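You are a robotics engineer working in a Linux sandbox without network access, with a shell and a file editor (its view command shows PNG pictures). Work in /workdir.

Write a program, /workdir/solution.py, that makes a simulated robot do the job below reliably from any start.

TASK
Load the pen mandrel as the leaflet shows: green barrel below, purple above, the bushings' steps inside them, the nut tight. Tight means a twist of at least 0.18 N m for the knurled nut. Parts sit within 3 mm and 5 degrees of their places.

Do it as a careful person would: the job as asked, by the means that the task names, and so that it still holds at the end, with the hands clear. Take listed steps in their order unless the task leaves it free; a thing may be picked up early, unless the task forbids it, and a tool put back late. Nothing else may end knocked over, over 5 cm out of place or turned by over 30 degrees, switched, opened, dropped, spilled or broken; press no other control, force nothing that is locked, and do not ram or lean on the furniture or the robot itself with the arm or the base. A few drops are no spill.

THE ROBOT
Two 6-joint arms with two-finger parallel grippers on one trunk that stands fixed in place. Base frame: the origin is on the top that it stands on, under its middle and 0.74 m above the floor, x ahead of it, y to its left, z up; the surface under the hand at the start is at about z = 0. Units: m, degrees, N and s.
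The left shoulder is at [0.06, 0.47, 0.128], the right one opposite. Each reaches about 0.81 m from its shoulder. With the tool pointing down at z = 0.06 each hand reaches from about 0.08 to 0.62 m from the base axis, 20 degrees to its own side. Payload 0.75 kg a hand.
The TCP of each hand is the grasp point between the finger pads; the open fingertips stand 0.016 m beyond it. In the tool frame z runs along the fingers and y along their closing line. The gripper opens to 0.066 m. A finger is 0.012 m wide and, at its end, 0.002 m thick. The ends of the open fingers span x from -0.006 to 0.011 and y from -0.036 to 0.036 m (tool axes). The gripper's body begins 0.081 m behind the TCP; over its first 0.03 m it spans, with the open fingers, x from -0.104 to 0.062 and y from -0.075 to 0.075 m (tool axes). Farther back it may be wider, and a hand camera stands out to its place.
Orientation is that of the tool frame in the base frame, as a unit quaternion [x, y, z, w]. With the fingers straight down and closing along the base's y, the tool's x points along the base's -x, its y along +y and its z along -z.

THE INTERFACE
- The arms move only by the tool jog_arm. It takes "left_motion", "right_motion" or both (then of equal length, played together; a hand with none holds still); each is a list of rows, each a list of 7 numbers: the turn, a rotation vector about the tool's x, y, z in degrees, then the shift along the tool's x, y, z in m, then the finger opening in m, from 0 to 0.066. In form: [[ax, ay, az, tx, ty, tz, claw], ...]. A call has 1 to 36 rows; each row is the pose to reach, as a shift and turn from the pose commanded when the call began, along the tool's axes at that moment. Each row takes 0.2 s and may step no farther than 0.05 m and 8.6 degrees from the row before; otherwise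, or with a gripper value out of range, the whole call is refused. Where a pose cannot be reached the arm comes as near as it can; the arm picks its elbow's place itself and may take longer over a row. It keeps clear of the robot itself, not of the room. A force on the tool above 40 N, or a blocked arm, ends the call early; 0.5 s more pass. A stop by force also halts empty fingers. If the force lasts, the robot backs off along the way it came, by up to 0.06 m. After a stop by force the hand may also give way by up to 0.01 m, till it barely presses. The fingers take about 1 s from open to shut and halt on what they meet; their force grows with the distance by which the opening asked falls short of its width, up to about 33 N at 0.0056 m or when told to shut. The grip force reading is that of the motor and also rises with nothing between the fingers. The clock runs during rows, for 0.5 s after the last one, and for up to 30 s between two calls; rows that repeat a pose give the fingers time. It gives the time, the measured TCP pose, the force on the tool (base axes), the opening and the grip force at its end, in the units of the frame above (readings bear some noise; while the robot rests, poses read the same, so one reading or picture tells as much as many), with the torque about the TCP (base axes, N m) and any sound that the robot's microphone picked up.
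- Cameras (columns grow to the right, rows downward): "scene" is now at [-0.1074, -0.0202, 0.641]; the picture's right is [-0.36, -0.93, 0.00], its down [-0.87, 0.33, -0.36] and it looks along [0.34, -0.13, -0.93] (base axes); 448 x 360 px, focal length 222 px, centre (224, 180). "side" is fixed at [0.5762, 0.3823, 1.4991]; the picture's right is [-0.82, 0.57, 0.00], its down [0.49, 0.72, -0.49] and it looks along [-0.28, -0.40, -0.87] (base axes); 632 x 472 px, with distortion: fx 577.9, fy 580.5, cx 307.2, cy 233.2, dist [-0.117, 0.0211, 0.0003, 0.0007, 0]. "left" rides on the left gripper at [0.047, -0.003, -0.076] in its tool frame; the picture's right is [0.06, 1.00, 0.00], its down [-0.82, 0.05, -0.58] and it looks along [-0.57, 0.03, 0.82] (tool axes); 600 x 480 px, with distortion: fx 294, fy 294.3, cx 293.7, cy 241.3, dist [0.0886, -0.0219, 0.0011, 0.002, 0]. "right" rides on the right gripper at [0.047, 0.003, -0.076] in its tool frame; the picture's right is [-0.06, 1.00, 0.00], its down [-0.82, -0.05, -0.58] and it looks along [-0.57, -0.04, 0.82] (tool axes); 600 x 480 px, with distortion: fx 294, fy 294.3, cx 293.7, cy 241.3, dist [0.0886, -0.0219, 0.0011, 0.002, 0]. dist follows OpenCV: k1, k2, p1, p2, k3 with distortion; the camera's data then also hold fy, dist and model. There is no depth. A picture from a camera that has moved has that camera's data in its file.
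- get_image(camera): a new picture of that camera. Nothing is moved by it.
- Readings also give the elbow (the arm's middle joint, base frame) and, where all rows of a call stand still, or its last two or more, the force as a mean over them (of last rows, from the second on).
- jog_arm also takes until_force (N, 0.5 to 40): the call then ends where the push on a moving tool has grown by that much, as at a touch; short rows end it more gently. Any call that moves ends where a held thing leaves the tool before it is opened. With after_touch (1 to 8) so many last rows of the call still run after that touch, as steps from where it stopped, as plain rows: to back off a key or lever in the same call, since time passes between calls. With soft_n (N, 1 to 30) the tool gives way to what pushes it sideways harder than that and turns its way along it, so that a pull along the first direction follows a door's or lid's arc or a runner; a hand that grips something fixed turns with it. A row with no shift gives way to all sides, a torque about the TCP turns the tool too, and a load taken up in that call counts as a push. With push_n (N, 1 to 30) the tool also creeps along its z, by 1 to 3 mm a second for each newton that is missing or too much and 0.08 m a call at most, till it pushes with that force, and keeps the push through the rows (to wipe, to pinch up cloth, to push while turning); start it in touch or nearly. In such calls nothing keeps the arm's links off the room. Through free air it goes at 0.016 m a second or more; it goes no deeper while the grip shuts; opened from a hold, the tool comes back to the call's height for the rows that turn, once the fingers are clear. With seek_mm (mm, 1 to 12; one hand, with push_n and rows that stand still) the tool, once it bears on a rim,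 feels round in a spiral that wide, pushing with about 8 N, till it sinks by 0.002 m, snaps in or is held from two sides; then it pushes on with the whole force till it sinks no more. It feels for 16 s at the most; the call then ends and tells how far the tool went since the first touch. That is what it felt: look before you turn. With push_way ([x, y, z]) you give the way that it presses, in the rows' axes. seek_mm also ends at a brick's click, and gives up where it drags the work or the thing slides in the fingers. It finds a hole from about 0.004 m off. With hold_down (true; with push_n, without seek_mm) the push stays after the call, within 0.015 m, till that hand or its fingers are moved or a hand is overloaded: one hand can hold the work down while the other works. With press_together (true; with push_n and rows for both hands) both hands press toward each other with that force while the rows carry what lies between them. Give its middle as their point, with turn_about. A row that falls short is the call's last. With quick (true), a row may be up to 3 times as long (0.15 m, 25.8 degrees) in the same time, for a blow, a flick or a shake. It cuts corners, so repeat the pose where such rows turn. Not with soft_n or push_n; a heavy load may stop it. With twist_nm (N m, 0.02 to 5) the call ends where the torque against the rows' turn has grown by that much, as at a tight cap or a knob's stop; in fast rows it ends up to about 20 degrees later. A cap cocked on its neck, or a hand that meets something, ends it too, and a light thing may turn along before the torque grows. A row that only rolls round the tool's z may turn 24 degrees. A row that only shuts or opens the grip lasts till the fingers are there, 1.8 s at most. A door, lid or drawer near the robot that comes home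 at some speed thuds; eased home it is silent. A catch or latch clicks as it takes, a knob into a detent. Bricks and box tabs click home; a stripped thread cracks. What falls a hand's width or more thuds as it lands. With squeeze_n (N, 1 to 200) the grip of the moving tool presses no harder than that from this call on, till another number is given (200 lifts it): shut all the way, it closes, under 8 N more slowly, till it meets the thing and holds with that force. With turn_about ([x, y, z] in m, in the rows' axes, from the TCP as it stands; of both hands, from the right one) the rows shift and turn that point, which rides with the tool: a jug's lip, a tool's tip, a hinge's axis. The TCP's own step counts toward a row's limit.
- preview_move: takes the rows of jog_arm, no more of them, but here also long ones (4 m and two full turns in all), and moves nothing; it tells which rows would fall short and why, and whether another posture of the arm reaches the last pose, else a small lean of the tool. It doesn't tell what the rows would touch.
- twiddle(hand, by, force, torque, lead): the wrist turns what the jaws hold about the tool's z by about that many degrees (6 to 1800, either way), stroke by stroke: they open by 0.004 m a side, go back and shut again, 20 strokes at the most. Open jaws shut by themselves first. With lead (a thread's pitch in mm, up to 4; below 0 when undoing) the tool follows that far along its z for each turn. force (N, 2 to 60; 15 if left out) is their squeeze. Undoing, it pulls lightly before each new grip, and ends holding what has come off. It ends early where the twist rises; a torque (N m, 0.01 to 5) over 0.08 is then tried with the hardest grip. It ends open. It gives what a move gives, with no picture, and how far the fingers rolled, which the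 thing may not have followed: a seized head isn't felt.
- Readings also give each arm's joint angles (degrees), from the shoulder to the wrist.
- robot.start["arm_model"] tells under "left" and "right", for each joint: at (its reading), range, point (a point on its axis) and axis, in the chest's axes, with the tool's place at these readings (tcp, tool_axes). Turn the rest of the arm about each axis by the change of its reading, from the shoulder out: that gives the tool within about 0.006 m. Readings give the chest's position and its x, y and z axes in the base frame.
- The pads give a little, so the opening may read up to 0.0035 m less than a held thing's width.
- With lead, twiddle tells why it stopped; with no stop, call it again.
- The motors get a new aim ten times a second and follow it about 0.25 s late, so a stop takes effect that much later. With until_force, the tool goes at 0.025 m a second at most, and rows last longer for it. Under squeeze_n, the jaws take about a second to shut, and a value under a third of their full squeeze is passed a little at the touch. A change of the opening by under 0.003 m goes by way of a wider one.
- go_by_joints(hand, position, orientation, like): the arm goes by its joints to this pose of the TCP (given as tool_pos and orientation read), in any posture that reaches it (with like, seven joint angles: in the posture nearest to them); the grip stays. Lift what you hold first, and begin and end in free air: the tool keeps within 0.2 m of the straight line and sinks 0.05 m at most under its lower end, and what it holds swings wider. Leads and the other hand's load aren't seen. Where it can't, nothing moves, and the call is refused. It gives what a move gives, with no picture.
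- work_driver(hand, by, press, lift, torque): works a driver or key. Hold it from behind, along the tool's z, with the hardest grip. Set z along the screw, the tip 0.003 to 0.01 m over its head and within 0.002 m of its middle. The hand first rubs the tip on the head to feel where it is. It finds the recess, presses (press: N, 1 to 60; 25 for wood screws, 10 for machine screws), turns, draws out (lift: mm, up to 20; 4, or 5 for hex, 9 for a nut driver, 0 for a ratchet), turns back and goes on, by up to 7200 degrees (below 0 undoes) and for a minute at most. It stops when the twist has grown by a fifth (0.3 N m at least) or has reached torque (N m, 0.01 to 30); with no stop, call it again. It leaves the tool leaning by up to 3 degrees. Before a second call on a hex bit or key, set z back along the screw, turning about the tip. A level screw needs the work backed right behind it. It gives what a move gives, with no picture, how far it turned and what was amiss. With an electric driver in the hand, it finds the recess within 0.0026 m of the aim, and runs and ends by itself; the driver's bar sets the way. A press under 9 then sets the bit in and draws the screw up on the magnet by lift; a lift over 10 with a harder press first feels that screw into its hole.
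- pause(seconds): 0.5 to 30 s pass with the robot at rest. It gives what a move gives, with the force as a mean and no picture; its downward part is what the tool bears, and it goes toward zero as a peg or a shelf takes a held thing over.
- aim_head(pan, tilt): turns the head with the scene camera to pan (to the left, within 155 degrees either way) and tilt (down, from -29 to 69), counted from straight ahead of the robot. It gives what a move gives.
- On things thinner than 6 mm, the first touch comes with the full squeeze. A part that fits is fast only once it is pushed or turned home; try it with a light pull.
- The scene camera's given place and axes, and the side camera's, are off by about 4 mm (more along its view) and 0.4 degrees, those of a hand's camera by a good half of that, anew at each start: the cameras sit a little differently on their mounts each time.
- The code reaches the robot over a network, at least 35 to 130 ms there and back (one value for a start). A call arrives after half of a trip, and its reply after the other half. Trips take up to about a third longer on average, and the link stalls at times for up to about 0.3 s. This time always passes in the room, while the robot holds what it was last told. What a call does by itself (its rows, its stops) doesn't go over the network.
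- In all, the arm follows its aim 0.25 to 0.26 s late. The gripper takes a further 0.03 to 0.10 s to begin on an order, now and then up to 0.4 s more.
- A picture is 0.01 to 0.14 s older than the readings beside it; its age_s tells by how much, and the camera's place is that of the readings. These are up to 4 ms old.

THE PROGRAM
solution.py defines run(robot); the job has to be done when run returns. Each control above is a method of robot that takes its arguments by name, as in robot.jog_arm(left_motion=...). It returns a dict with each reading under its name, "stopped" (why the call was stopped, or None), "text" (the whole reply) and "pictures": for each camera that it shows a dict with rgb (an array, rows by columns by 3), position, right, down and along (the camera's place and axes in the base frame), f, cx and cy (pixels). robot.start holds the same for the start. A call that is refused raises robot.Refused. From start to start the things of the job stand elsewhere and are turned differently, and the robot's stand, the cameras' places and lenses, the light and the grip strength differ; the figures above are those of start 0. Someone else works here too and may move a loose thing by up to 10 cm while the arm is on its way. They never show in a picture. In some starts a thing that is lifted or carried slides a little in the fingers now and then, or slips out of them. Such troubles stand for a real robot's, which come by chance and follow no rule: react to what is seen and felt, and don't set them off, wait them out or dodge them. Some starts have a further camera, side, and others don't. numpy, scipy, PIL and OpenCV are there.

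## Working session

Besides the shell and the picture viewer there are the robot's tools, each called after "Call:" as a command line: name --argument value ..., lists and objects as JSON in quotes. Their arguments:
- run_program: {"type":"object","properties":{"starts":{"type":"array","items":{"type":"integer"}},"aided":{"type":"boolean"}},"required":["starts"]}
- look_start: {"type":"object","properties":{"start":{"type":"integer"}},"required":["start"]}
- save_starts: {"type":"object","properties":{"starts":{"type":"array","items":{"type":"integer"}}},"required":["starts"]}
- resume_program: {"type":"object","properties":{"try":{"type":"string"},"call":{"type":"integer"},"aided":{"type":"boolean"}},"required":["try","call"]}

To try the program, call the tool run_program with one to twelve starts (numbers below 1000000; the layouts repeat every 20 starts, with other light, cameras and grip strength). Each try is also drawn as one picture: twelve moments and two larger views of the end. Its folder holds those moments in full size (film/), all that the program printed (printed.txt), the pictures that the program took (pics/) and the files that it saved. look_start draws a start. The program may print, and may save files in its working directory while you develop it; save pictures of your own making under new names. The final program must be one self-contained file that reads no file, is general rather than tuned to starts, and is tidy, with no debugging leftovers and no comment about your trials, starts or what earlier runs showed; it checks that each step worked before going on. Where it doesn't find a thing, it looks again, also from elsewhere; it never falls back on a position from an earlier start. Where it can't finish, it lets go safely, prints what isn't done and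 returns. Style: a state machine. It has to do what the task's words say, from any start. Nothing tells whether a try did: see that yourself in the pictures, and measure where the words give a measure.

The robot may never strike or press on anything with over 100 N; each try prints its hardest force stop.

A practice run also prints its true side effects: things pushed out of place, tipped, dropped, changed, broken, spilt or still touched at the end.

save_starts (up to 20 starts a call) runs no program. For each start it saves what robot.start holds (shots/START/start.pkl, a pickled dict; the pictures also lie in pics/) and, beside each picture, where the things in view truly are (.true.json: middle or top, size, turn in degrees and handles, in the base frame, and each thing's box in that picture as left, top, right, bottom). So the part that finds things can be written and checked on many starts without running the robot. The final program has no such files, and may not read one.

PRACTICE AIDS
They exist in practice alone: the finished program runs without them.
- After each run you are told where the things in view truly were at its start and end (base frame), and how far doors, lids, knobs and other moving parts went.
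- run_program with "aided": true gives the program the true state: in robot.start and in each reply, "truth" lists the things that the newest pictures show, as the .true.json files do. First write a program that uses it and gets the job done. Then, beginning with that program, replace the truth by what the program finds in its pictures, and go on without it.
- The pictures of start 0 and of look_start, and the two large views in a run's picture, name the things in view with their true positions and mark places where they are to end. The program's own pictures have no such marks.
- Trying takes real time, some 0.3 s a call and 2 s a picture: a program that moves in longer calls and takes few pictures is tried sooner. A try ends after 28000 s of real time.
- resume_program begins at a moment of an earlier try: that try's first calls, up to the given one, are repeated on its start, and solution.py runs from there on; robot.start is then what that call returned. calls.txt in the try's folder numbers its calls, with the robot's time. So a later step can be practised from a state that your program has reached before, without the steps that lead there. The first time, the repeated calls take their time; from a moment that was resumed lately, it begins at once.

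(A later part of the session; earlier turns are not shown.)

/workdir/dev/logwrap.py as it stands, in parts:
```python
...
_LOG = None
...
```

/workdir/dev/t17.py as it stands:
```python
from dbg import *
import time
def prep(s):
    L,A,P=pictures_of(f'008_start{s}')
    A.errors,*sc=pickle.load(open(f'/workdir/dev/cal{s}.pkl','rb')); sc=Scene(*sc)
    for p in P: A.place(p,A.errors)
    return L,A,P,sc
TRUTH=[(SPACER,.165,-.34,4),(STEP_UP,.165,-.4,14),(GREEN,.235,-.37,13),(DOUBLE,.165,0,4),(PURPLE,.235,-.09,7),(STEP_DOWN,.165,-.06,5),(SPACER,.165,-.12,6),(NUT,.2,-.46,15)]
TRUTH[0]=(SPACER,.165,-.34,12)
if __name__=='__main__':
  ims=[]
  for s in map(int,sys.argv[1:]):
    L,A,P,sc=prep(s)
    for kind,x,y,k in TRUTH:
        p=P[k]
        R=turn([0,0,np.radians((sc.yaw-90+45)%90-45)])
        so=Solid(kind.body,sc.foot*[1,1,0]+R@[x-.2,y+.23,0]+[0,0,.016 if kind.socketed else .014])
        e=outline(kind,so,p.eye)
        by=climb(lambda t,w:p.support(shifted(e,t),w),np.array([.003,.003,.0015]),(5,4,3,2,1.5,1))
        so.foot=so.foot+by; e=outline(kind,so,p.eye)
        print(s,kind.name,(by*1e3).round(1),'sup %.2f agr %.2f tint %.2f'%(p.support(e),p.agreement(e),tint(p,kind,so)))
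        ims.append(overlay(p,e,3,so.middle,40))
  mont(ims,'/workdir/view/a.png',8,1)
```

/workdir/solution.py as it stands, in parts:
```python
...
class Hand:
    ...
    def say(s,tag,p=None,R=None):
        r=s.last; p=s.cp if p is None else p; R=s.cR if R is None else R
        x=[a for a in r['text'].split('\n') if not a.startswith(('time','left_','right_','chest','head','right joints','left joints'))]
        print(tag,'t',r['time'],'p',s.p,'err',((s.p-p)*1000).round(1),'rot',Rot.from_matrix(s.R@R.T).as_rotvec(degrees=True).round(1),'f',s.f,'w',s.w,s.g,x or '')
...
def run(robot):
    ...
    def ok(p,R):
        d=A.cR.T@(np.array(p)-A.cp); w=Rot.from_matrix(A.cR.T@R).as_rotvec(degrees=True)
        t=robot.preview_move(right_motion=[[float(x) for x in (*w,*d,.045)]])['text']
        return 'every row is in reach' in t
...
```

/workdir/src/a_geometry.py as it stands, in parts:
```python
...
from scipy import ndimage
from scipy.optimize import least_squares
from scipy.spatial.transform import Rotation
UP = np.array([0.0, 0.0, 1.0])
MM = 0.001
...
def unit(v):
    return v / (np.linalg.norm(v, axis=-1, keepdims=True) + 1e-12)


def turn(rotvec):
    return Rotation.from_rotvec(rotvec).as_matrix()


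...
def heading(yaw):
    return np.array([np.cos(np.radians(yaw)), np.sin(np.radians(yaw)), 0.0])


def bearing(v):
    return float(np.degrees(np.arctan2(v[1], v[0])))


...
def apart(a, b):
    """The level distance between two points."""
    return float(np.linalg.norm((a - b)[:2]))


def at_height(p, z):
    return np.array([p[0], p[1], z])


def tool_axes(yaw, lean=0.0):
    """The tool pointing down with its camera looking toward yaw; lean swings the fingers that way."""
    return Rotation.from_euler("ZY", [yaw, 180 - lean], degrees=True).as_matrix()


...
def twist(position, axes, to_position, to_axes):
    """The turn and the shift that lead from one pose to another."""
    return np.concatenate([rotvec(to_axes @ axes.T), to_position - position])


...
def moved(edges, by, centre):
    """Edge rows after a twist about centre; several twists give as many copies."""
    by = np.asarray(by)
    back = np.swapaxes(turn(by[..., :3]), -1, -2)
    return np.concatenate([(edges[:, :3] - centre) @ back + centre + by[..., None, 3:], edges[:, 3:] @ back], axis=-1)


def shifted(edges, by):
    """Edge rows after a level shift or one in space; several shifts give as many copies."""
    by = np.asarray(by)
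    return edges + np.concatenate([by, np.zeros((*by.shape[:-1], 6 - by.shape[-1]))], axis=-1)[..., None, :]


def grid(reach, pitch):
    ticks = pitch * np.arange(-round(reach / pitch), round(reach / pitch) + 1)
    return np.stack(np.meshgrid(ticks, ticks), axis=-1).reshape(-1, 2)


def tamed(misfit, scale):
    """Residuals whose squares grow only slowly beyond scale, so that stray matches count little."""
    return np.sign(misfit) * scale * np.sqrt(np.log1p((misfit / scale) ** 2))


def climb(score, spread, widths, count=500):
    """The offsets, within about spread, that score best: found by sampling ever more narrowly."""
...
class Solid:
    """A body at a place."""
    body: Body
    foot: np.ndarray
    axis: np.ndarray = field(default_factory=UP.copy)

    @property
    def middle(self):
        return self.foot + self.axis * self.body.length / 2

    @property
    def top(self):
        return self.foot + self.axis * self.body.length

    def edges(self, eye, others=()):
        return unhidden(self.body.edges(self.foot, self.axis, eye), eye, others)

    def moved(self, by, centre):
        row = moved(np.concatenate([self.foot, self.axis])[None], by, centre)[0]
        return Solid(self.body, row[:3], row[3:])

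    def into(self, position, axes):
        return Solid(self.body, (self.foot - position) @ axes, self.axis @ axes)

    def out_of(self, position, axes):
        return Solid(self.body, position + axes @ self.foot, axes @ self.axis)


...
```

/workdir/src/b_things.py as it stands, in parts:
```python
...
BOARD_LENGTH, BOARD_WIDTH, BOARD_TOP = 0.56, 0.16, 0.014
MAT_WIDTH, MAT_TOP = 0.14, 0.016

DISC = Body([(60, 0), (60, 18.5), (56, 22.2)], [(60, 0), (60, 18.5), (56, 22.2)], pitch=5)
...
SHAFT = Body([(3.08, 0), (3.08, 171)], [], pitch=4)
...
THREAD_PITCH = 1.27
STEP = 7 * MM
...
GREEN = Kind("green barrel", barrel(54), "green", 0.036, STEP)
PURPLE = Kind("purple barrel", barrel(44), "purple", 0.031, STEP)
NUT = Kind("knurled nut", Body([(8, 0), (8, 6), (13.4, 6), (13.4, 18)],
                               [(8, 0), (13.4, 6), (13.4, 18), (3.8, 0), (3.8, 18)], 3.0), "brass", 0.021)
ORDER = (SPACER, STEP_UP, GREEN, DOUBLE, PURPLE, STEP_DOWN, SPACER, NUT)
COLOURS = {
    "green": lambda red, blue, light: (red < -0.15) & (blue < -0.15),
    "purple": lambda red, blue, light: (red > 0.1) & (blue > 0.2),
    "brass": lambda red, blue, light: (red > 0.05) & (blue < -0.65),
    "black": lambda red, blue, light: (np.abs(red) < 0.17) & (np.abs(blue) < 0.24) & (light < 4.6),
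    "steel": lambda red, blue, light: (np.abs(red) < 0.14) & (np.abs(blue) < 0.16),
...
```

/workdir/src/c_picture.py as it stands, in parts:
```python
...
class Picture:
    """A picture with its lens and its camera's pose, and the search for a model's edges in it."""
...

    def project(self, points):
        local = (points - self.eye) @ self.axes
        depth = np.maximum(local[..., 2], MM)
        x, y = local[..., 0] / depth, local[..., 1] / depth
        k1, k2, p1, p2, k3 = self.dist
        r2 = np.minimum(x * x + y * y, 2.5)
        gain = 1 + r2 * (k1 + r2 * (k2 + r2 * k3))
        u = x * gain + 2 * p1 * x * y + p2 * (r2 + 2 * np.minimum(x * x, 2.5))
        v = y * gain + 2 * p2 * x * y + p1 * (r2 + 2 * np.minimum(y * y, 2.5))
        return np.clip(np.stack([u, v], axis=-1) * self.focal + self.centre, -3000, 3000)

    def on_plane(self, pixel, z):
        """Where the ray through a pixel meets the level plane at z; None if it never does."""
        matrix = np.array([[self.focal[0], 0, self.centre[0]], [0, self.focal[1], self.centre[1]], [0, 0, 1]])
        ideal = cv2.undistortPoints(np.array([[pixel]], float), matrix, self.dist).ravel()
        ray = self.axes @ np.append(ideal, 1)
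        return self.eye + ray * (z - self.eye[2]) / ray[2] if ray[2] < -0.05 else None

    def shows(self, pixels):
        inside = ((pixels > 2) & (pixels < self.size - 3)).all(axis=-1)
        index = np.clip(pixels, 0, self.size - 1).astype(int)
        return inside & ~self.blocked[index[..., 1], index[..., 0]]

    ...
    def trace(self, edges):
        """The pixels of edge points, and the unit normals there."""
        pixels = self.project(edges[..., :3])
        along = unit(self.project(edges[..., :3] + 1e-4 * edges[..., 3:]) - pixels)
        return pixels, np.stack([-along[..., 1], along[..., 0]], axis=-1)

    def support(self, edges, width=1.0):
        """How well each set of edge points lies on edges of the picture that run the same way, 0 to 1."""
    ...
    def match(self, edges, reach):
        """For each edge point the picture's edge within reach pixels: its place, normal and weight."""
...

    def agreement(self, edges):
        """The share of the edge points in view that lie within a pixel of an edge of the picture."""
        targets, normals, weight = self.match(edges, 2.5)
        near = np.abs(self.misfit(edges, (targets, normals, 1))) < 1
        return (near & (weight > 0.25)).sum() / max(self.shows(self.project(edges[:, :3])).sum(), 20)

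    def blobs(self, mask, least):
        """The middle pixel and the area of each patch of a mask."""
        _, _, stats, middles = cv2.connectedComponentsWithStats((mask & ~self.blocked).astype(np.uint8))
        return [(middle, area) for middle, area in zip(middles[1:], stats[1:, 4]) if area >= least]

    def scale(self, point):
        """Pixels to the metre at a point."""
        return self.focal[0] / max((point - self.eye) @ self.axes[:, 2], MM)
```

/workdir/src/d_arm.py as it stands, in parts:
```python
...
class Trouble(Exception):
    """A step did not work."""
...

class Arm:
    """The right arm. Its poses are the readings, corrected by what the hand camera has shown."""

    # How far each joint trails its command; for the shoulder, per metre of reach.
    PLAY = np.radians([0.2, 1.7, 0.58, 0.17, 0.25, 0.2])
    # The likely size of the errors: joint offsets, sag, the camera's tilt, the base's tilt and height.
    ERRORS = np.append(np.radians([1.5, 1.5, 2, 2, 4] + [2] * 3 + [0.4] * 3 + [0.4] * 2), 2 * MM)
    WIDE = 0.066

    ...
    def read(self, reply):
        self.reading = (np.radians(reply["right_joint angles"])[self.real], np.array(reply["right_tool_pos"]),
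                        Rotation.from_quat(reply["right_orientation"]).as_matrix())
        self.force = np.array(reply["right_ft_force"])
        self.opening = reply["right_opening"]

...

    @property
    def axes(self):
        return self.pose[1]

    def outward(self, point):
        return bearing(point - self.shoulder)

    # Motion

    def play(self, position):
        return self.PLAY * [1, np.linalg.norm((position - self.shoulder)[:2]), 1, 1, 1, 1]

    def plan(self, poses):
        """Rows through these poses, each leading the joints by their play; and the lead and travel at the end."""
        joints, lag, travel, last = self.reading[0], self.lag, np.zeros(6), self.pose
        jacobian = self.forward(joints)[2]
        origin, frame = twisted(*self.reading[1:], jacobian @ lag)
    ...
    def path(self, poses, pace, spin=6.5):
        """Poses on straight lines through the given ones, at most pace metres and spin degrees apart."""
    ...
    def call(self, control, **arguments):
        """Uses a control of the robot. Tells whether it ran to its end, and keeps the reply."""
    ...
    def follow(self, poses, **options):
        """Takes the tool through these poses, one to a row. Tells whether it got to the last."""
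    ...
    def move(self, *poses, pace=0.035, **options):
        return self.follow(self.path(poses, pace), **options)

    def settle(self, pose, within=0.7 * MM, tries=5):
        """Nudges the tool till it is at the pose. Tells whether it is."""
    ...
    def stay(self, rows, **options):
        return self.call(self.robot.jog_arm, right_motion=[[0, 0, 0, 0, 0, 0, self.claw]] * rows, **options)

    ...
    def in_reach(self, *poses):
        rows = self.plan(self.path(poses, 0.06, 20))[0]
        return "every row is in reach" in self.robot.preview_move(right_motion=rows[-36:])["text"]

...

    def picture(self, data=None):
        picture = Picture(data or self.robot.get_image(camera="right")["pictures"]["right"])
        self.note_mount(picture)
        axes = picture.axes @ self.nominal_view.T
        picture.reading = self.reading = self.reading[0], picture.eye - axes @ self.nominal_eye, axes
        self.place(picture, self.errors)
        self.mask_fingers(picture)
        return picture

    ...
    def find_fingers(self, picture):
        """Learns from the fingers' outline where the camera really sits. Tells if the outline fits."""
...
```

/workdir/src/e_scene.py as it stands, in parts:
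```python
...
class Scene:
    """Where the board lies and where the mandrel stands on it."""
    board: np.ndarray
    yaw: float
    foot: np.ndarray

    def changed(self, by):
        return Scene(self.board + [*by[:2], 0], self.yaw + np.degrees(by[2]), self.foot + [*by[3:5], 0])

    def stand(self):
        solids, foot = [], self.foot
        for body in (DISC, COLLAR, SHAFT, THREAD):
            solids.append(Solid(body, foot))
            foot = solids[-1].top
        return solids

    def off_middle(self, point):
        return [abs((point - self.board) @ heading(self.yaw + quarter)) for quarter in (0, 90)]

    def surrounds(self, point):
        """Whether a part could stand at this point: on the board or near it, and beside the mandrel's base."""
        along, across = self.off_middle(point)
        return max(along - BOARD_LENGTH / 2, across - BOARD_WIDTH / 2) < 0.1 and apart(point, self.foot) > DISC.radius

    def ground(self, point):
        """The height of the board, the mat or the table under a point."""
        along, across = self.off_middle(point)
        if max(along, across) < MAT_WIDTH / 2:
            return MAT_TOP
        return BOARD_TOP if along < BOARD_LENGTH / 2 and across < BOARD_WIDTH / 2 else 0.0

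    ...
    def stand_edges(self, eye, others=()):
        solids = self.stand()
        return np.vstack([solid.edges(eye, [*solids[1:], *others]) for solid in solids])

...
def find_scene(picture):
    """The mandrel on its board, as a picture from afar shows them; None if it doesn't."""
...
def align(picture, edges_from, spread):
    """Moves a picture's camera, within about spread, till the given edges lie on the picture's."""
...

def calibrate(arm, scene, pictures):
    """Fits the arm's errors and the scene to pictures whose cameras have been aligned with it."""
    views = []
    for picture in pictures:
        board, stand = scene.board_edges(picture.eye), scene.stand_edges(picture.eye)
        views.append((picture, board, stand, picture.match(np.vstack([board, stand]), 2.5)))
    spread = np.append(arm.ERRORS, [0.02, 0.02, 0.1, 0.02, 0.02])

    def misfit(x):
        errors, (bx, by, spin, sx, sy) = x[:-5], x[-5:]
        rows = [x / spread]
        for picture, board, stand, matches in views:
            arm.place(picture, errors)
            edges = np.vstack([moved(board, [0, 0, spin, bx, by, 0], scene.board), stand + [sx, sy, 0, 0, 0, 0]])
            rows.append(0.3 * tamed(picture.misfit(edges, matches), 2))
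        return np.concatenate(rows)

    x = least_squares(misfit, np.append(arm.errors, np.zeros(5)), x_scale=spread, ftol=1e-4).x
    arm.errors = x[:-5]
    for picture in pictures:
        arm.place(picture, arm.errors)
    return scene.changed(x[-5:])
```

```bash
cd /workdir && cat > src/f_parts.py <<'E'


# ---------------------------------------------------------------- the parts

@dataclass(eq=False)
class Sighting:
    """A loose part: for each kind that it might be, how well that fits and where it then stands."""
    merit: dict
    solid: dict

    @property
    def likeliest(self):
        return self.solid[max(self.merit, key=self.merit.get)]


def outline(kind, solid, eye, others=()):
    """The visible edges of a loose part; a step that it stands on is taken to be in its socket."""
    edges = solid.edges(eye, others)
    if kind.socketed and solid.axis[2] > 0.9:
        edges = edges[(edges[:, :3] - solid.foot) @ solid.axis > STEP - 0.1 * MM]
    return edges


def tint(picture, kind, solid):
    """The share of the part's patch in the picture that has the part's colour."""
    across = unit(np.cross(solid.axis, picture.eye - solid.foot))
    points = np.array([solid.foot + solid.axis * solid.body.length * height + across * solid.body.radius * side
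                       for height in np.linspace(0.4, 1, 7) for side in np.linspace(-0.8, 0.8, 7)])
    pixels = picture.project(points)
    pixels = np.round(pixels[picture.shows(pixels)]).astype(int)
    values = (plane[pixels[:, 1], pixels[:, 0]] for plane in (picture.red, picture.blue, picture.light))
    return COLOURS[kind.colour](*values).sum() / max(len(pixels), 20)


def in_view(picture, solid):
    return picture.shows(picture.project(np.array([solid.foot, solid.middle, solid.top]))).all()


def quality(picture, edges):
    return (picture.support(edges) + picture.agreement(edges)) / 2


def shifts_along(*directions):
    return np.hstack([np.zeros((len(directions), 3)), directions])


def turns_about(*rotvecs):
    return np.hstack([np.radians(rotvecs), np.zeros((len(rotvecs), 3))])


def refine(picture, edges, centre, ways, start=None):
    """The twist about centre that lays edges on the picture's: a sum of the given ways, each of its likely size."""
    x = np.zeros(len(ways)) if start is None else start
    for reach in (3, 2, 1.5):
        matches = picture.match(moved(edges, x @ ways, centre), reach)
        x = least_squares(lambda x: np.append(tamed(picture.misfit(moved(edges, x @ ways, centre), matches), 0.6), x),
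                          x, ftol=1e-4).x
    return x @ ways


def locate(picture, kind, solid, reach):
    """The part where the picture shows it, within reach of where it is expected, and how well it fits."""
    pitch = 1 / picture.scale(solid.middle)
    for span, width in ((reach, max(1.0, reach / pitch / 20)), (3 * pitch, 1.0)):
        shifts = grid(span, width * pitch)
        merit = picture.support(shifted(outline(kind, solid, picture.eye), shifts), width)
        solid = Solid(solid.body, solid.foot + [*shifts[merit.argmax()], 0], solid.axis)
    ways = shifts_along(*np.diag([3, 3, 0.5]) * MM)
    solid = solid.moved(refine(picture, outline(kind, solid, picture.eye), solid.middle, ways), solid.middle)
    return solid, quality(picture, outline(kind, solid, picture.eye))


def locate_held(picture, solid, axes, pads):
    """The part that is held at pads by a tool with these axes, which may have slid or tipped, and how well it fits."""
    across, closing, along = axes.T
    ways = np.vstack([shifts_along(across * 2 * MM, along * 3 * MM, closing * 0.6 * MM),
                      turns_about(closing * 5, across * 1)])
    for spread in (1.0, 0.25):
        steps = spread * np.linspace(-2.5, 2.5, 15)
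        trials = np.stack(np.meshgrid(steps, steps, [0], steps, [0]), axis=-1).reshape(-1, 5)
        edges = solid.edges(picture.eye)
        merit = picture.support(moved(edges[::2], trials @ ways, pads), 1 + 1.5 * spread)
        best = (merit * np.exp(-0.01 * (trials ** 2).sum(axis=1))).argmax()
        solid = solid.moved(trials[best] @ ways, pads)
    solid = solid.moved(refine(picture, solid.edges(picture.eye), pads, ways), pads)
    return solid, quality(picture, solid.edges(picture.eye))


def standing(kind, point, scene):
    return Solid(kind.body, at_height(point, scene.ground(point) + 2 * MM * kind.socketed))


def guesses(pictures, scene, kinds):
    """A kind and a place for each small patch that has a part's colour and lies on the board or near it."""
    found = []
    for picture in pictures:
        for colour, test in COLOURS.items():
            mask = ndimage.binary_closing(test(picture.red, picture.blue, picture.light), iterations=2)
            for pixel, area in picture.blobs(ndimage.binary_opening(mask), 10):
                for kind in (kind for kind in kinds if kind.colour == colour):
                    point = picture.on_plane(pixel, BOARD_TOP + 0.7 * kind.body.length)
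                    if point is None or not scene.surrounds(point):
                        continue
                    known = any(other is kind and apart(solid.foot, point) < 5 * MM for other, solid in found)
                    if not known and 20 < area / (picture.scale(point) * MM) ** 2 < 2500:
                        found.append((kind, standing(kind, point, scene)))
    return found


def weigh(pictures, kind, solid, others):
    """How well at least two pictures together support a guess, and the place near it where they do."""
    shifts, votes, weights = grid(9 * MM, 0.75 * MM), [], []
    side = round(len(shifts) ** 0.5)
    pictures = [picture for picture in pictures if in_view(picture, solid)]
    pictures = sorted(pictures, key=lambda picture: np.linalg.norm(picture.eye - solid.foot))[:4]
    for picture in pictures:
        edges = outline(kind, solid, picture.eye, others)
        if len(edges) > 20:
            merit = picture.support(shifted(edges[::len(edges) // 100 + 1], shifts)).reshape(side, side)
            votes.append(0.4 * merit + 0.6 * ndimage.maximum_filter(merit, 3))
            weights.append(picture.scale(solid.middle))
    if len(votes) < 2:
        return 0.0, solid
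    merit = np.average(votes, axis=0, weights=weights).ravel()
    solid = Solid(solid.body, solid.foot + [*shifts[merit.argmax()], 0], solid.axis)
    colour = np.mean([tint(picture, kind, solid) for picture in pictures])
    return merit.max() * min(1.0, 0.5 + colour / 0.5), solid


def find_parts(pictures, scene, kinds):
    """The loose parts of these kinds that the pictures show."""
    rated = [(*weigh(pictures, kind, solid, scene.stand()), kind) for kind, solid in guesses(pictures, scene, kinds)]
    found = []
    for merit, solid, kind in sorted(rated, key=lambda item: -item[0]):
        same = [part for part in found if apart(part.likeliest.foot, solid.foot) < 14 * MM]
        if same:
            same[0].merit.setdefault(kind, merit)
            same[0].solid.setdefault(kind, solid)
        elif merit > 0.47:
            found.append(Sighting({kind: merit}, {kind: solid}))
    return found


def assign(sightings, wanted):
    """Shares the sightings out among the wanted kinds so that they fit best together: (kind, sighting) pairs."""
    merit = np.array([[part.merit.get(kind, 0.0) for part in sightings] for kind in wanted])
    return [(wanted[row], sightings[column]) for row, column in zip(*linear_sum_assignment(merit, maximize=True))
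            if merit[row, column] > 0.4]
E
sed -i 's/from scipy.optimize import least_squares/from scipy.optimize import least_squares, linear_sum_assignment/' src/a_geometry.py
cat > src/g_job.py <<'E'


# ---------------------------------------------------------------- the job

OVER_TIP = 0.038        # how high fingers and parts pass over the rod's tip
UPRIGHT_DEPTH = 0.075   # how far below the tip the upright hand may go
LEAN = 55               # the lean at which the hand passes beside the rod
LEANING_FLOOR = 0.095   # the lowest that the leaning hand may go
PADS = np.array([3, 0, 7]) * MM
OPEN = 0.045
FULL_GRIP, LIGHT_GRIP = 200, 4
NUT_TORQUE = 0.26


def raised(pose, by):
    return pose[0] + by * UP, pose[1]


class Job:
    """The state machine. Each state is a method that returns the next one."""

    def __init__(self, robot):
        self.robot, self.arm = robot, Arm(robot)
        self.scene = None
        self.loose = []
        self.loaded = 0
        self.part = None
        self.tip = None

    # What is known

    @property
    def kind(self):
        return ORDER[self.loaded]

    @property
    def yaw(self):
        """The hand's heading at the rod."""
        return self.arm.outward(self.scene.foot)

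    def stack(self, count):
        """The first parts, each on its seat."""
        solids, top = [], self.scene.stand()[1].top
        for kind in ORDER[:count]:
            solids.append(Solid(kind.body, top - kind.sunk * UP))
            top = solids[-1].top
        return solids

    def held(self):
        return self.arm.held.out_of(*self.arm.pose)

    def clearance(self, pose, but=None):
        """The gap between the hand at this pose and the things on the board."""
        solids = [*self.scene.stand()[1:], *self.stack(self.loaded),
                  *(part.likeliest for part in self.loose if part is not but)]
        balls = [[*(solid.foot + solid.axis * height), solid.body.radius] for solid in solids
                 for height in np.arange(solid.body.length - 5 * MM, 0, -8 * MM)]
        balls += [[*(self.scene.foot + heading(yaw) * (DISC.radius - 0.011) + 0.011 * UP), 0.011]
                  for yaw in range(0, 360, 10)]
        return self.arm.gap(pose, np.array(balls))

    # Moving and looking

    def route(self, pose):
        """The poses that lead up, over the rod's tip and down to this one."""
        arm = self.arm
        hanging = arm.held.foot[2] if arm.held else 0.016
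        height = self.scene.tip[2] + OVER_TIP + hanging
        ends = []
        for position, axes in (arm.pose, pose):
            out = position - arm.shoulder
            over = arm.shoulder + heading(bearing(out)) * np.clip(np.hypot(*out[:2]), 0.17, 0.4)
            ends.append([(at_height(position, max(position[2], 0.12)), axes), (at_height(over, height), axes)])
        return [*ends[0], *reversed(ends[1]), pose]

    def go(self, pose, direct=False):
        if not self.arm.move(*([pose] if direct else self.route(pose))):
            raise Trouble("the hand did not get where it was sent")

    def look(self):
        picture = self.arm.picture()
        picture.balance(self.scene.board_points())
        return picture

    def over_rod(self, turn_by=0, back=0.0):
        yaw = self.yaw + turn_by
        return self.scene.tip + (OVER_TIP + 0.016) * UP - heading(yaw) * back, tool_axes(yaw)

    def beside_rod(self, height):
        return at_height(self.scene.foot - heading(self.yaw) * 0.045, height), tool_axes(self.yaw, LEAN - 5)

    def board_views(self):
        """Poses from which the hand camera looks across the board, two on either side of the mandrel."""
        scene = self.scene
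        across = scene.yaw + 90 * np.sign((scene.board - self.arm.shoulder) @ heading(scene.yaw + 90))
        for along in (0.21, 0.13, -0.13, -0.21):
            point = scene.board + heading(across + 90) * along - heading(across) * 0.012
            yield at_height(point, 0.17), tool_axes(across)

    def sight_rod(self, picture, hidden_by=()):
        """Lays the stand and what is on it over the picture. Gives the twist about the tip that this takes."""
        scene, stack = self.scene, self.stack(self.loaded)
        others = [*stack, *hidden_by]
        edges = np.vstack([scene.stand_edges(picture.eye, others),
                           *(solid.edges(picture.eye, [*others, scene.stand()[2]])[::2] for solid in stack)])
        ways = np.vstack([shifts_along(*np.diag([2, 2, 1.2]) * MM), turns_about(*np.diag([0.5, 0.5, 0.01]))])
        start = climb(lambda trials, width: picture.support(moved(edges, trials @ ways, scene.tip), width),
                      np.full(6, 1.2), (4, 3, 2.5, 2, 1.5, 1.2, 1))
        by = refine(picture, edges, scene.tip, ways, start)
        if picture.agreement(moved(edges, by, scene.tip)) < 0.45:
            raise Moved("the mandrel is not where it was")
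        return by

    def sight_held(self, picture):
        position, axes = self.arm.pose
        solid, merit = locate_held(picture, self.held(), axes, position + axes @ PADS)
        if merit > 0.42:
            self.arm.held = solid.into(position, axes)
        return merit > 0.42

    def carrying(self, foot):
        """The pose, at the hand's present lean, that holds the part's foot at this point."""
        axes = self.arm_axes
        return foot - axes @ self.arm.held.foot, axes

    # The states

    def find_mandrel(self):
        """Finds the board and the stand with the head's camera."""
        self.scene = find_scene(Picture(self.robot.start["pictures"]["scene"]))
        for pan, tilt in ((-40, 65), (-70, 60), (0, 60), (-30, 45), (30, 60)):
            if self.scene:
                break
            self.robot.aim_head(pan=pan, tilt=tilt)
            self.scene = find_scene(Picture(self.robot.get_image(camera="scene")["pictures"]["scene"]))
        if not self.scene:
            raise Trouble("the mandrel is not to be seen")
        return self.survey

    def survey(self):
        """Corrects the arm's readings against pictures of the stand and the board, and finds the parts in them."""
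        arm, pictures = self.arm, []
        fingers = arm.find_fingers(arm.picture())
        poses = [self.over_rod(), self.over_rod(80), self.over_rod(-70, 0.02), self.beside_rod(0.16),
                 *self.board_views()]
        for pose in poses:
            if not arm.in_reach(*self.route(pose)):
                continue
            self.go(pose, direct=self.is_free(pose))
            fingers = fingers or arm.find_fingers(arm.picture())
            pictures.append(self.look())
            doubt = 2 if len(pictures) == 1 else 1
            align(pictures[-1], self.scene.edges, doubt * np.repeat([np.radians(1.5), 4 * MM], 3))
            self.scene = calibrate(arm, self.scene, pictures)
        fits = [picture.agreement(self.scene.edges(picture.eye)) for picture in pictures]
        if not fingers or np.median(fits) < 0.6:
            raise Trouble("the pictures do not agree with the arm's readings")
        self.loose = find_parts(pictures, self.scene, set(ORDER[self.loaded:]))
        return self.choose

    def is_free(self, pose):
        return all(self.clearance(step) > 0.025 for step in self.arm.path([pose], 0.02))

    def search(self):
        """Looks over the board anew for the parts that are still loose."""
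        pictures = []
        for pose in (self.over_rod(-70, 0.02), self.over_rod(80), *self.board_views()):
            if self.arm.in_reach(*self.route(pose)):
                self.go(pose, direct=self.is_free(pose))
                pictures.append(self.look())
        self.loose = find_parts(pictures, self.scene, set(ORDER[self.loaded:]))
        return self.choose

    def pick_out(self):
        parts = [part for kind, part in assign(self.loose, ORDER[self.loaded:]) if kind is self.kind]
        if not parts:
            raise Trouble(f"the {self.kind.name} is not to be seen")
        return min(parts, key=lambda part: apart(part.likeliest.foot, self.arm.shoulder))

    def choose(self):
        self.part = self.pick_out()
        return self.approach

    def grasp(self, axes):
        solid, kind = self.part.solid[self.kind], self.kind
        pads = PADS * [kind is not NUT, 1, 1]
        return solid.foot + solid.axis * (kind.grip - PADS[2]) - axes @ pads, axes

    def posture(self):
        """The tool axes, as upright and as clear of everything as may be, with which the part can be reached."""
        foot = self.part.solid[self.kind].foot
        options = []
        for swing in range(-90, 91, 15):
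            for lean in (0, -8, -16):
                axes = tool_axes(self.arm.outward(foot) + swing, lean)
                gap = min(self.clearance(raised(self.grasp(axes), lift), self.part) for lift in (0, 0.05, 0.12))
                if gap > 4 * MM:
                    options.append((abs(swing) / 10 + abs(lean) + max(0.0, 0.025 - gap) / MM, swing, lean, axes))
        for *_, axes in sorted(options, key=lambda option: option[:3]):
            if self.arm.in_reach(*self.route(raised(self.grasp(axes), -3 * MM))):
                return axes
        raise Trouble(f"the {self.kind.name} is out of reach")

    def approach(self):
        """Goes over the part and makes sure of it from close by."""
        arm, part = self.arm, self.part
        arm.claw = OPEN
        self.arm_axes = self.posture()
        self.go(raised(self.grasp(self.arm_axes), 0.05))
        picture = self.look()
        close = {kind: locate(picture, kind, solid, 9 * MM) for kind, solid in part.solid.items()}
        if max(merit for _, merit in close.values()) < 0.5:
            raise Trouble(f"the {self.kind.name} is not where it was")
        for kind, (solid, merit) in close.items():
            part.solid[kind], part.merit[kind] = solid, (2 * part.merit[kind] + merit) / 3
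        return self.pick_up if self.pick_out() is part else self.choose

    def pick_up(self):
        arm, part, kind = self.arm, self.part, self.kind
        arm.move(raised(self.grasp(self.arm_axes), 6 * MM), pace=0.012)
        part.solid[kind], merit = locate(self.look(), kind, part.solid[kind], 5 * MM)
        if merit < 0.42:
            raise Trouble(f"the {kind.name} is not where it was")
        arm.settle(self.grasp(self.arm_axes), within=1 * MM)
        arm.grip(0.0, squeeze_n=FULL_GRIP)
        if abs(arm.opening + 0.5 * MM - 2 * kind.body.radius) > 3.5 * MM:
            raise Trouble(f"the {kind.name} is not between the fingers")
        arm.held = part.solid[kind].into(*arm.pose)
        arm.held.foot[1] = arm.held.axis[1] = 0
        self.loose.remove(part)
        arm.move(raised(arm.pose, 0.035), pace=0.008)
        return self.carry

    def hover(self, height):
        """Sets the hand's axes so that the held part is upright, and gives the pose with it over the tip."""
        along, _, down = self.arm.held.axis
        self.arm_axes = tool_axes(self.yaw, np.degrees(np.arctan2(-along, -down)))
        return self.carrying(self.tip + height * UP)

    def carry(self):
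        """Takes the part over the rod, and measures there where both of them are."""
        self.tip = self.scene.tip
        self.go(self.hover(OVER_TIP))
        picture = self.look()
        if not self.sight_held(picture):
            raise Trouble(f"the {self.kind.name} is not to be seen in the fingers")
        self.tip = self.scene.tip + self.sight_rod(picture, [self.held()])[3:]
        return self.thread

    def down_to(self, foot, force=12):
        """Lowers the held part till its foot is at this point or it bears on something. Gives what is left."""
        self.arm.move(self.carrying(foot), pace=0.005, until_force=force)
        return self.held().foot[2] - foot[2]

    def feel_in(self, spread):
        """Rubs the held part round on what it bears on, till it sinks in."""
        self.arm.stay(2, push_n=8, seek_mm=spread, push_way=(-UP @ self.arm.axes).tolist())
        self.arm.lag = np.zeros(6)

    def thread(self):
        """Slips the part over the rod's tip."""
        arm = self.arm
        arm.move(self.hover(4 * MM), pace=0.012)
        arm.settle(self.hover(4 * MM))
        if self.kind is NUT:
            return self.screw
        if self.down_to(self.tip - 0.016 * UP) > 0.011:
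            self.feel_in(4)
            if self.held().foot[2] > self.tip[2] - 3 * MM:
                raise Trouble(f"the {self.kind.name} does not go on the rod")
        return self.lower

    def on_rod(self, height):
        return at_height(self.tip, height + self.tip[2] - self.scene.tip[2])

    def lower(self):
        """Slides the part down to its seat, or as near to it as the hand may go, and lets go."""
        arm = self.arm
        seat = self.on_rod(self.stack(self.loaded + 1)[-1].foot[2])
        floor = self.tip[2] - UPRIGHT_DEPTH
        if self.carrying(seat)[0][2] < floor - 0.01:
            self.lean_back()
            floor = LEANING_FLOOR
        short = max(0.0, floor - self.carrying(seat)[0][2])
        if self.kind in (GREEN, PURPLE):
            self.down_to(seat + (STEP + 4 * MM) * UP)
            arm.settle(self.carrying(seat + (STEP + 4 * MM) * UP), within=0.5 * MM)
        if self.down_to(seat + (short + 1 * MM) * UP) > 2 * MM and self.kind.sunk:
            self.feel_in(3)
        self.let_go()
        return self.check

    def lean_back(self):
        """Swings the hand out of the rod's way; the part stays on the rod and turns between the pads."""
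        arm = self.arm
        pads = np.array([*(arm.held.foot + arm.held.axis * (PADS[2] - arm.held.foot[2]) / arm.held.axis[2])[:2], PADS[2]])
        centre = self.tip - 0.05 * UP
        grip = np.linalg.norm(arm.held.foot - pads)
        self.down_to(centre - grip * UP)
        arm.stay(3, squeeze_n=LIGHT_GRIP)
        slack = np.degrees(2 * (self.kind.body.bore - SHAFT.radius) / self.kind.body.length)
        first = np.degrees(np.arcsin(self.arm_axes[:, 2] @ heading(self.yaw)))
        leans = [*np.arange(first, LEAN + slack, 3.0)[1:], LEAN + slack, LEAN + slack / 2, LEAN]
        for part in np.array_split(leans, 3):
            if not arm.follow([(centre - tool_axes(self.yaw, lean) @ pads, tool_axes(self.yaw, lean)) for lean in part]):
                raise Trouble("the hand could not lean back")
        arm.stay(3, squeeze_n=FULL_GRIP)
        self.arm_axes = tool_axes(self.yaw, LEAN)
        arm.held = Solid(self.kind.body, centre - grip * UP).into(centre - self.arm_axes @ pads, self.arm_axes)

    def let_go(self):
        """Opens the fingers and takes the hand off the rod."""
        arm = self.arm
        arm.held = None
        arm.grip(OPEN)
        if arm.axes[2, 2] > -0.8:
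            self.go(self.beside_rod(arm.position[2] + 0.015), direct=True)
        else:
            self.go((at_height(arm.position, self.over_rod()[0][2]), arm.axes), direct=True)

    def view_stack(self):
        """A picture of the mandrel from the side, with its camera placed by the stand."""
        pose = self.beside_rod(0.16)
        self.go(pose, direct=self.arm.axes[2, 2] > -0.8)
        picture = self.look()
        by = self.sight_rod(picture)
        back = turn(-by[:3])
        picture.eye = self.scene.tip + back @ (picture.eye - self.scene.tip - by[3:])
        picture.axes = back @ picture.axes
        return picture

    def rise(self, picture, index):
        """How far a part sits above its seat; None if it isn't on the rod."""
        *below, solid = self.stack(index + 1)
        edges = solid.edges(picture.eye, [self.scene.stand()[2]])
        edges = edges[edges[:, 2] > solid.foot[2] + ORDER[index].sunk * ORDER[index].socketed - 0.1 * MM]
        play = solid.body.bore - SHAFT.radius
        trials = np.array([[*(heading(self.yaw + 90)[:2] * side), lift] for side in np.linspace(-play, play, 9)
                           for lift in np.arange(-4, 16, 0.25) * MM])
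        level = np.abs(edges[:, 5]) < 0.5
        merit = sum(picture.support(shifted(edges[which], trials)) for which in (level, ~level)) / 2
        return trials[merit.argmax(), 2] if merit.max() > 0.35 else None

    def check(self):
        """Looks from the side whether the part has reached its seat."""
        rise = self.rise(self.view_stack(), self.loaded)
        if rise is None:
            raise Trouble(f"the {self.kind.name} is not on the rod")
        if rise > 2.5 * MM:
            self.stuck = rise
            return self.reseat
        self.loaded += 1
        return self.choose if self.loaded < len(ORDER) else self.finish

    def reseat(self):
        """Takes hold of a part that has caught on a rim, and works it down."""
        arm = self.arm
        seat = self.stack(self.loaded + 1)[-1]
        self.arm_axes = axes = tool_axes(self.yaw, LEAN)
        pads = self.on_rod(seat.middle[2] + self.stuck)
        pose = pads - axes @ PADS, axes
        self.go((pose[0] - heading(self.yaw) * 0.035, axes), direct=True)
        arm.move(pose, pace=0.01)
        arm.settle(pose)
        arm.grip(0.0, squeeze_n=FULL_GRIP)
        arm.held = Solid(seat.body, self.on_rod(seat.foot[2] + self.stuck)).into(*arm.pose)
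        self.feel_in(3)
        self.let_go()
        return self.check

    def screw(self):
        """Sets the nut on the thread and turns it till it is tight."""
        arm = self.arm
        self.down_to(self.tip - 4 * MM * UP, force=8)
        arm.held = None
        for _ in range(4):
            arm.call(self.robot.twiddle, hand="right", by=1800, force=15, torque=NUT_TORQUE, lead=THREAD_PITCH)
            if "twist" in arm.reply["text"]:
                break
        arm.claw, arm.lag = OPEN, np.zeros(6)
        self.let_go()
        return self.check

    def finish(self):
        self.go(self.over_rod(0, 0.1))
        return None


def run(robot):
    job = Job(robot)
    state, troubles = job.find_mandrel, 0
    while state:
        try:
            state = state()
        except Trouble as trouble:
            print(trouble)
            return
E
python - <<'E'
s=open('/workdir/src/e_scene.py').read()
s=s.replace('''    def off_middle(self''','''    @property
    def tip(self):
        return self.stand()[-1].top

    def board_points(self):
        points = grid(BOARD_LENGTH / 2 - 0.01, 0.01)
        points = points[(np.abs(points[:, 0]) > MAT_WIDTH / 2) & (np.abs(points[:, 1]) < BOARD_WIDTH / 2 - 0.005)]
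        return at_height(self.board, BOARD_TOP) + points @ [heading(self.yaw), heading(self.yaw + 90)]

    def off_middle(self''')
open('/workdir/src/e_scene.py','w').write(s)
s=open('/workdir/src/c_picture.py').read()
s=s.replace('''    def project(self''','''    def balance(self, wood):
        """Takes out the camera's colour cast, by points that lie on the board."""
        pixels = self.project(wood)
        columns, rows = pixels[self.shows(pixels)].astype(int).T
        if len(rows) > 40:
            for plane, usual in zip((self.red, self.blue), BOARD_TINT):
                plane -= np.clip(np.median(plane[rows, columns]) - usual, -0.12, 0.12)

    def project(self''').replace("weight\n\n\n    def agreement","weight\n\n    def agreement")
open('/workdir/src/c_picture.py','w').write(s)
s=open('/workdir/src/b_things.py').read()
s=s.replace("MAT_WIDTH, MAT_TOP","BOARD_TINT = 0.18, -0.30    # log of red over green, and of blue over green\nMAT_WIDTH, MAT_TOP")
open('/workdir/src/b_things.py','w').write(s)
s=open('/workdir/src/d_arm.py').read()
s=s.replace('''class Arm:''','''class Moved(Trouble):
    """The mandrel is not where it was."""


class Arm:''')
s=s.replace('''    # Motion
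''','''    def gap(self, pose, balls):
        """The least distance from the hand at a pose to these balls: [x, y, z, radius]."""
        jaw = self.claw / 2 / MM
        boxes = np.array([[-104, 62, 75, -250, -81], [20, 75, 25, -110, -60], [-35, 30, jaw + 32, -81, -20],
                          [-16, 13, jaw + 20, -20, -2], [-8, 11, jaw + 9, -2, 16]]) * MM
        low, high = boxes[:, [0, 2, 3]] * [1, -1, 1], boxes[:, [1, 2, 4]]
        local = ((balls[:, :3] - pose[0]) @ pose[1])[:, None]
        return (np.linalg.norm(np.maximum(low - local, local - high).clip(0), axis=2) - balls[:, 3:]).min()

    # Motion
''')
s=s.replace('''    def picture(self, data=None):
        picture = Picture(data or self.robot''','''    def picture(self, data=None):
        picture = Picture(data or self.robot''')
open('/workdir/src/d_arm.py','w').write(s)
E
cat > dev/t22.py <<'E'
from t17 import *
for s in (1,2,3,6,14,16):
    L,A,P,sc=prep(s); o=[]
    for k in (0,1,3,11,4,15):
        p=P[k]; px=p.project(sc.board_points()); c,r=px[p.shows(px)].astype(int).T
        o.append((np.median(p.red[r,c]),np.median(p.blue[r,c]),np.median(p.light[r,c])))
    print(s,np.round(o,2).tolist())
E
cd dev; python t22.py
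```

```text
1 [[0.1599999964237213, -0.30000001192092896, 4.78000020980835], [0.17000000178813934, -0.3100000023841858, 4.699999809265137], [0.17000000178813934, -0.30000001192092896, 4.570000171661377], [0.1599999964237213, -0.30000001192092896, 4.789999961853027], [0.17000000178813934, -0.30000001192092896, 4.690000057220459], [0.17000000178813934, -0.3100000023841858, 4.789999961853027]]
2 [[0.23000000417232513, -0.33000001311302185, 4.840000152587891], [0.23999999463558197, -0.33000001311302185, 4.840000152587891], [0.23999999463558197, -0.3199999928474426, 4.639999866485596], [0.23000000417232513, -0.3199999928474426, 4.820000171661377], [0.23999999463558197, -0.3199999928474426, 4.71999979019165], [0.23999999463558197, -0.33000001311302185, 4.889999866485596]]
3 [[0.20999999344348907, -0.30000001192092896, 5.039999961853027], [0.2199999988079071, -0.3199999928474426, 4.900000095367432], [0.23000000417232513, -0.3100000023841858, 4.820000171661377], [0.20999999344348907, -0.3100000023841858, 5.019999980926514], [0.2199999988079071, -0.3100000023841858, 4.820000171661377], [0.2199999988079071, -0.3199999928474426, 4.980000019073486]]
6 [[0.14000000059604645, -0.23000000417232513, 4.900000095367432], [0.14000000059604645, -0.23999999463558197, 4.659999847412109], [0.14000000059604645, -0.2199999988079071, 4.670000076293945], [0.14000000059604645, -0.23000000417232513, 4.78000020980835], [0.14000000059604645, -0.2199999988079071, 4.579999923706055], [0.14000000059604645, -0.23999999463558197, 4.909999847412109]]
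14 [[0.20000000298023224, -0.3400000035762787, 5.289999961853027], [0.20000000298023224, -0.36000001430511475, 5.130000114440918], [0.20000000298023224, -0.3499999940395355, 5.019999980926514], [0.1899999976158142, -0.3400000035762787, 5.210000038146973], [0.20000000298023224, -0.3499999940395355, 5.050000190734863], [0.20999999344348907, -0.36000001430511475, 5.039999961853027]]
16 [[0.1899999976158142, -0.25999999046325684, 4.760000228881836], [0.20000000298023224, -0.25999999046325684, 4.699999809265137], [0.20000000298023224, -0.25, 4.639999866485596], [0.1899999976158142, -0.25999999046325684, 4.800000190734863], [0.20000000298023224, -0.25999999046325684, 4.75], [0.1899999976158142, -0.27000001072883606, 4.800000190734863]]
```

```bash
cd /workdir && sed -i 's/BOARD_TINT = 0.18, -0.30 /BOARD_TINT = 0.195, -0.295/' src/b_things.py && cat > dev/trace.py <<'E'


# ---- dev tracing
import time as _time, functools as _ft
np.set_printoptions(precision=4, suppress=True, linewidth=200)
_N=[0]
def _ov(name,pic,sets,around=None,half=110,sc=2):
    im=cv2.resize((255*(pic.rgb[...,::-1]/255.)**.75).astype(np.uint8),None,fx=sc,fy=sc,interpolation=cv2.INTER_CUBIC)
    for edges,col in zip(sets,[(0,0,255),(0,255,255),(255,255,0)]):
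        uv=pic.project(edges[:,:3]); ok=pic.shows(uv)
        for u in (uv[ok]+.5)*sc-.5: cv2.circle(im,(int(round(u[0]*16)),int(round(u[1]*16))),13,col,-1,cv2.LINE_AA,4)
    if around is not None:
        c=(np.clip(pic.project(around),half,pic.size-half)*sc).astype(int); h=half*sc
        im=im[c[1]-h:c[1]+h,c[0]-h:c[0]+h]
    im=im[::-1,::-1].copy(); _N[0]+=1
    cv2.putText(im,f'{_N[0]} c{len(_LOG.calls)-1} {name}',(3,16),0,.55,(255,255,255),2)
    cv2.imwrite(f'ov{_N[0]:03d}_{name.split()[0]}.jpg',im,[1,92])
def _wrap(owner,name,after,before=None):
    f=owner[name] if isinstance(owner,dict) else getattr(owner,name,None)
    if f is None: return
    @_ft.wraps(f)
    def g(*a,**k):
        if before: before(*a,**k)
        r=f(*a,**k)
        if after: after(r,*a,**k)
        return r
    if isinstance(owner,dict): owner[name]=g
    else: setattr(owner,name,g)
def _truth(job):
    for n,kw,r in reversed(_LOG.calls):
        if r.get('truth'):
            st=[t for t in r['truth'] if t['name']=='mandrel stand']
            if not st: return
            c=np.array(st[0]['centre'])
            o=[f"{t['name']} {((np.array(t['centre'])-c)[:2]*1e3).round().tolist()} z{t.get('foot_top_z')} t{t.get('tilt')}" for t in r['truth'] if np.linalg.norm((np.array(t['centre'])-c)[:2])<.03 and 'board' not in t['name'] and 'stand' not in t['name']]
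            print('      truth:',c[:2],'yaw',st[0]['yaw'],'; '.join(o)); return
def _state(name):
    def before(job,*a,**k):
        print(f"[{len(_LOG.calls)-1}] t={getattr(job.arm,'reply',{}).get('time')} {name}", ORDER[job.loaded].name if job.loaded<8 else '',flush=True)
    _wrap(Job,name,None,before)
for _n in 'find_mandrel survey search choose approach pick_up carry thread lower check reseat screw finish lean_back feel_in let_go refind recover give_up put_down lay_aside confirm tighten'.split(): _state(_n)
def _call(r,arm,control,**k):
    rep=arm.reply
    x=[a for a in rep['text'].split('\n') if not a.startswith(('time','left_','right_','chest','head','right joints','left joints'))]
    opts={a:b for a,b in k.items() if a not in('right_motion','push_way')}
    if x or opts or not r: print(f'   [{len(_LOG.calls)-1}]',opts,'p',arm.position,'f',arm.force,'w',arm.opening,x or '')
_wrap(Arm,'call',_call)
_wrap(Arm,'settle',lambda r,arm,pose,**k: print('      settle',r,(twist(*arm.pose,*pose)*([57.3]*3+[1e3]*3)).round(1)))
def _loc(r,pic,kind,solid,reach):
    print(f'      locate {kind.name} {r[1]:.2f} by',((r[0].foot-solid.foot)*1e3).round(1))
    if r[1]>.5 or reach<.006: _ov(f'loc {kind.name} {r[1]:.2f}',pic,[outline(kind,r[0],pic.eye)],r[0].middle)
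_wrap(globals(),'locate',_loc)
def _held(r,pic,solid,axes,pads):
    print(f'      held {r[1]:.2f} foot by',((r[0].foot-solid.foot)@axes*1e3).round(1),'axis',np.degrees(solid.axis@axes)[:2].round(1),'->',np.degrees(r[0].axis@axes)[:2].round(1))
    _ov(f'held {r[1]:.2f}',pic,[r[0].edges(pic.eye)],r[0].middle)
_wrap(globals(),'locate_held',_held)
def _rod(by,job,pic,hidden_by=()):
    e=moved(job.scene.stand_edges(pic.eye,[*job.stack(job.loaded),*hidden_by]),by,job.scene.tip)
    print('      rod',(by*([57.3]*3+[1e3]*3)).round(1),'agr %.2f'%pic.agreement(e)); _truth(job)
    if hidden_by: _ov('rod',pic,[e],job.scene.tip)
_wrap(Job,'sight_rod',_rod)
def _rise(r,job,pic,i):
    print('      rise',ORDER[i].name,None if r is None else round(r*1e3,1))
    so=job.stack(i+1)[-1]
    if i==job.loaded: _ov('rise',pic,[shifted(so.edges(pic.eye),[0,0,r or 0]),job.scene.stand_edges(pic.eye,job.stack(i+1))],so.middle)
_wrap(Job,'rise',_rise)
def _found(r,pics,scene,kinds):
    print('      scene',scene)
    for p in r: print('      ',p.likeliest.foot,{k.name:round(float(m),2) for k,m in p.merit.items()})
_wrap(globals(),'find_parts',_found)
_wrap(globals(),'calibrate',lambda sc,arm,s0,pics: print('      cal',np.round([p.agreement(sc.edges(p.eye)) for p in pics],2),np.degrees(arm.errors[:5]).round(1)))
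_wrap(Job,'down_to',lambda r,job,foot,**k: print('      down_to %.4f left %.1f'%(foot[2],r*1e3)))
_wrap(Job,'posture',lambda r,job: print('      posture yaw %.0f lean %.0f'%(bearing(-r[:,0]),np.degrees(np.arcsin(-r[2,0])))))
E
cat > dev/build.py <<'E'
import sys,glob
src=''.join(open(f).read() for f in sorted(glob.glob('/workdir/src/*.py')))
mode=sys.argv[1] if len(sys.argv)>1 else 'dev'
if mode!='final':
    src+=open('/workdir/dev/logwrap.py').read()+open('/workdir/dev/trace.py').read()
    if mode!='dev': src+=f"\n_RESUME=('/workdir/runs/{mode}/log.pkl',{int(sys.argv[2])})\n"
open('/workdir/solution.py','w').write(src)
compile(src,'solution.py','exec'); print(len(src.splitlines()),'lines')
E
python dev/build.py dev; python -m pyflakes solution.py 2>/dev/null | head
```

```text
1402 lines
```

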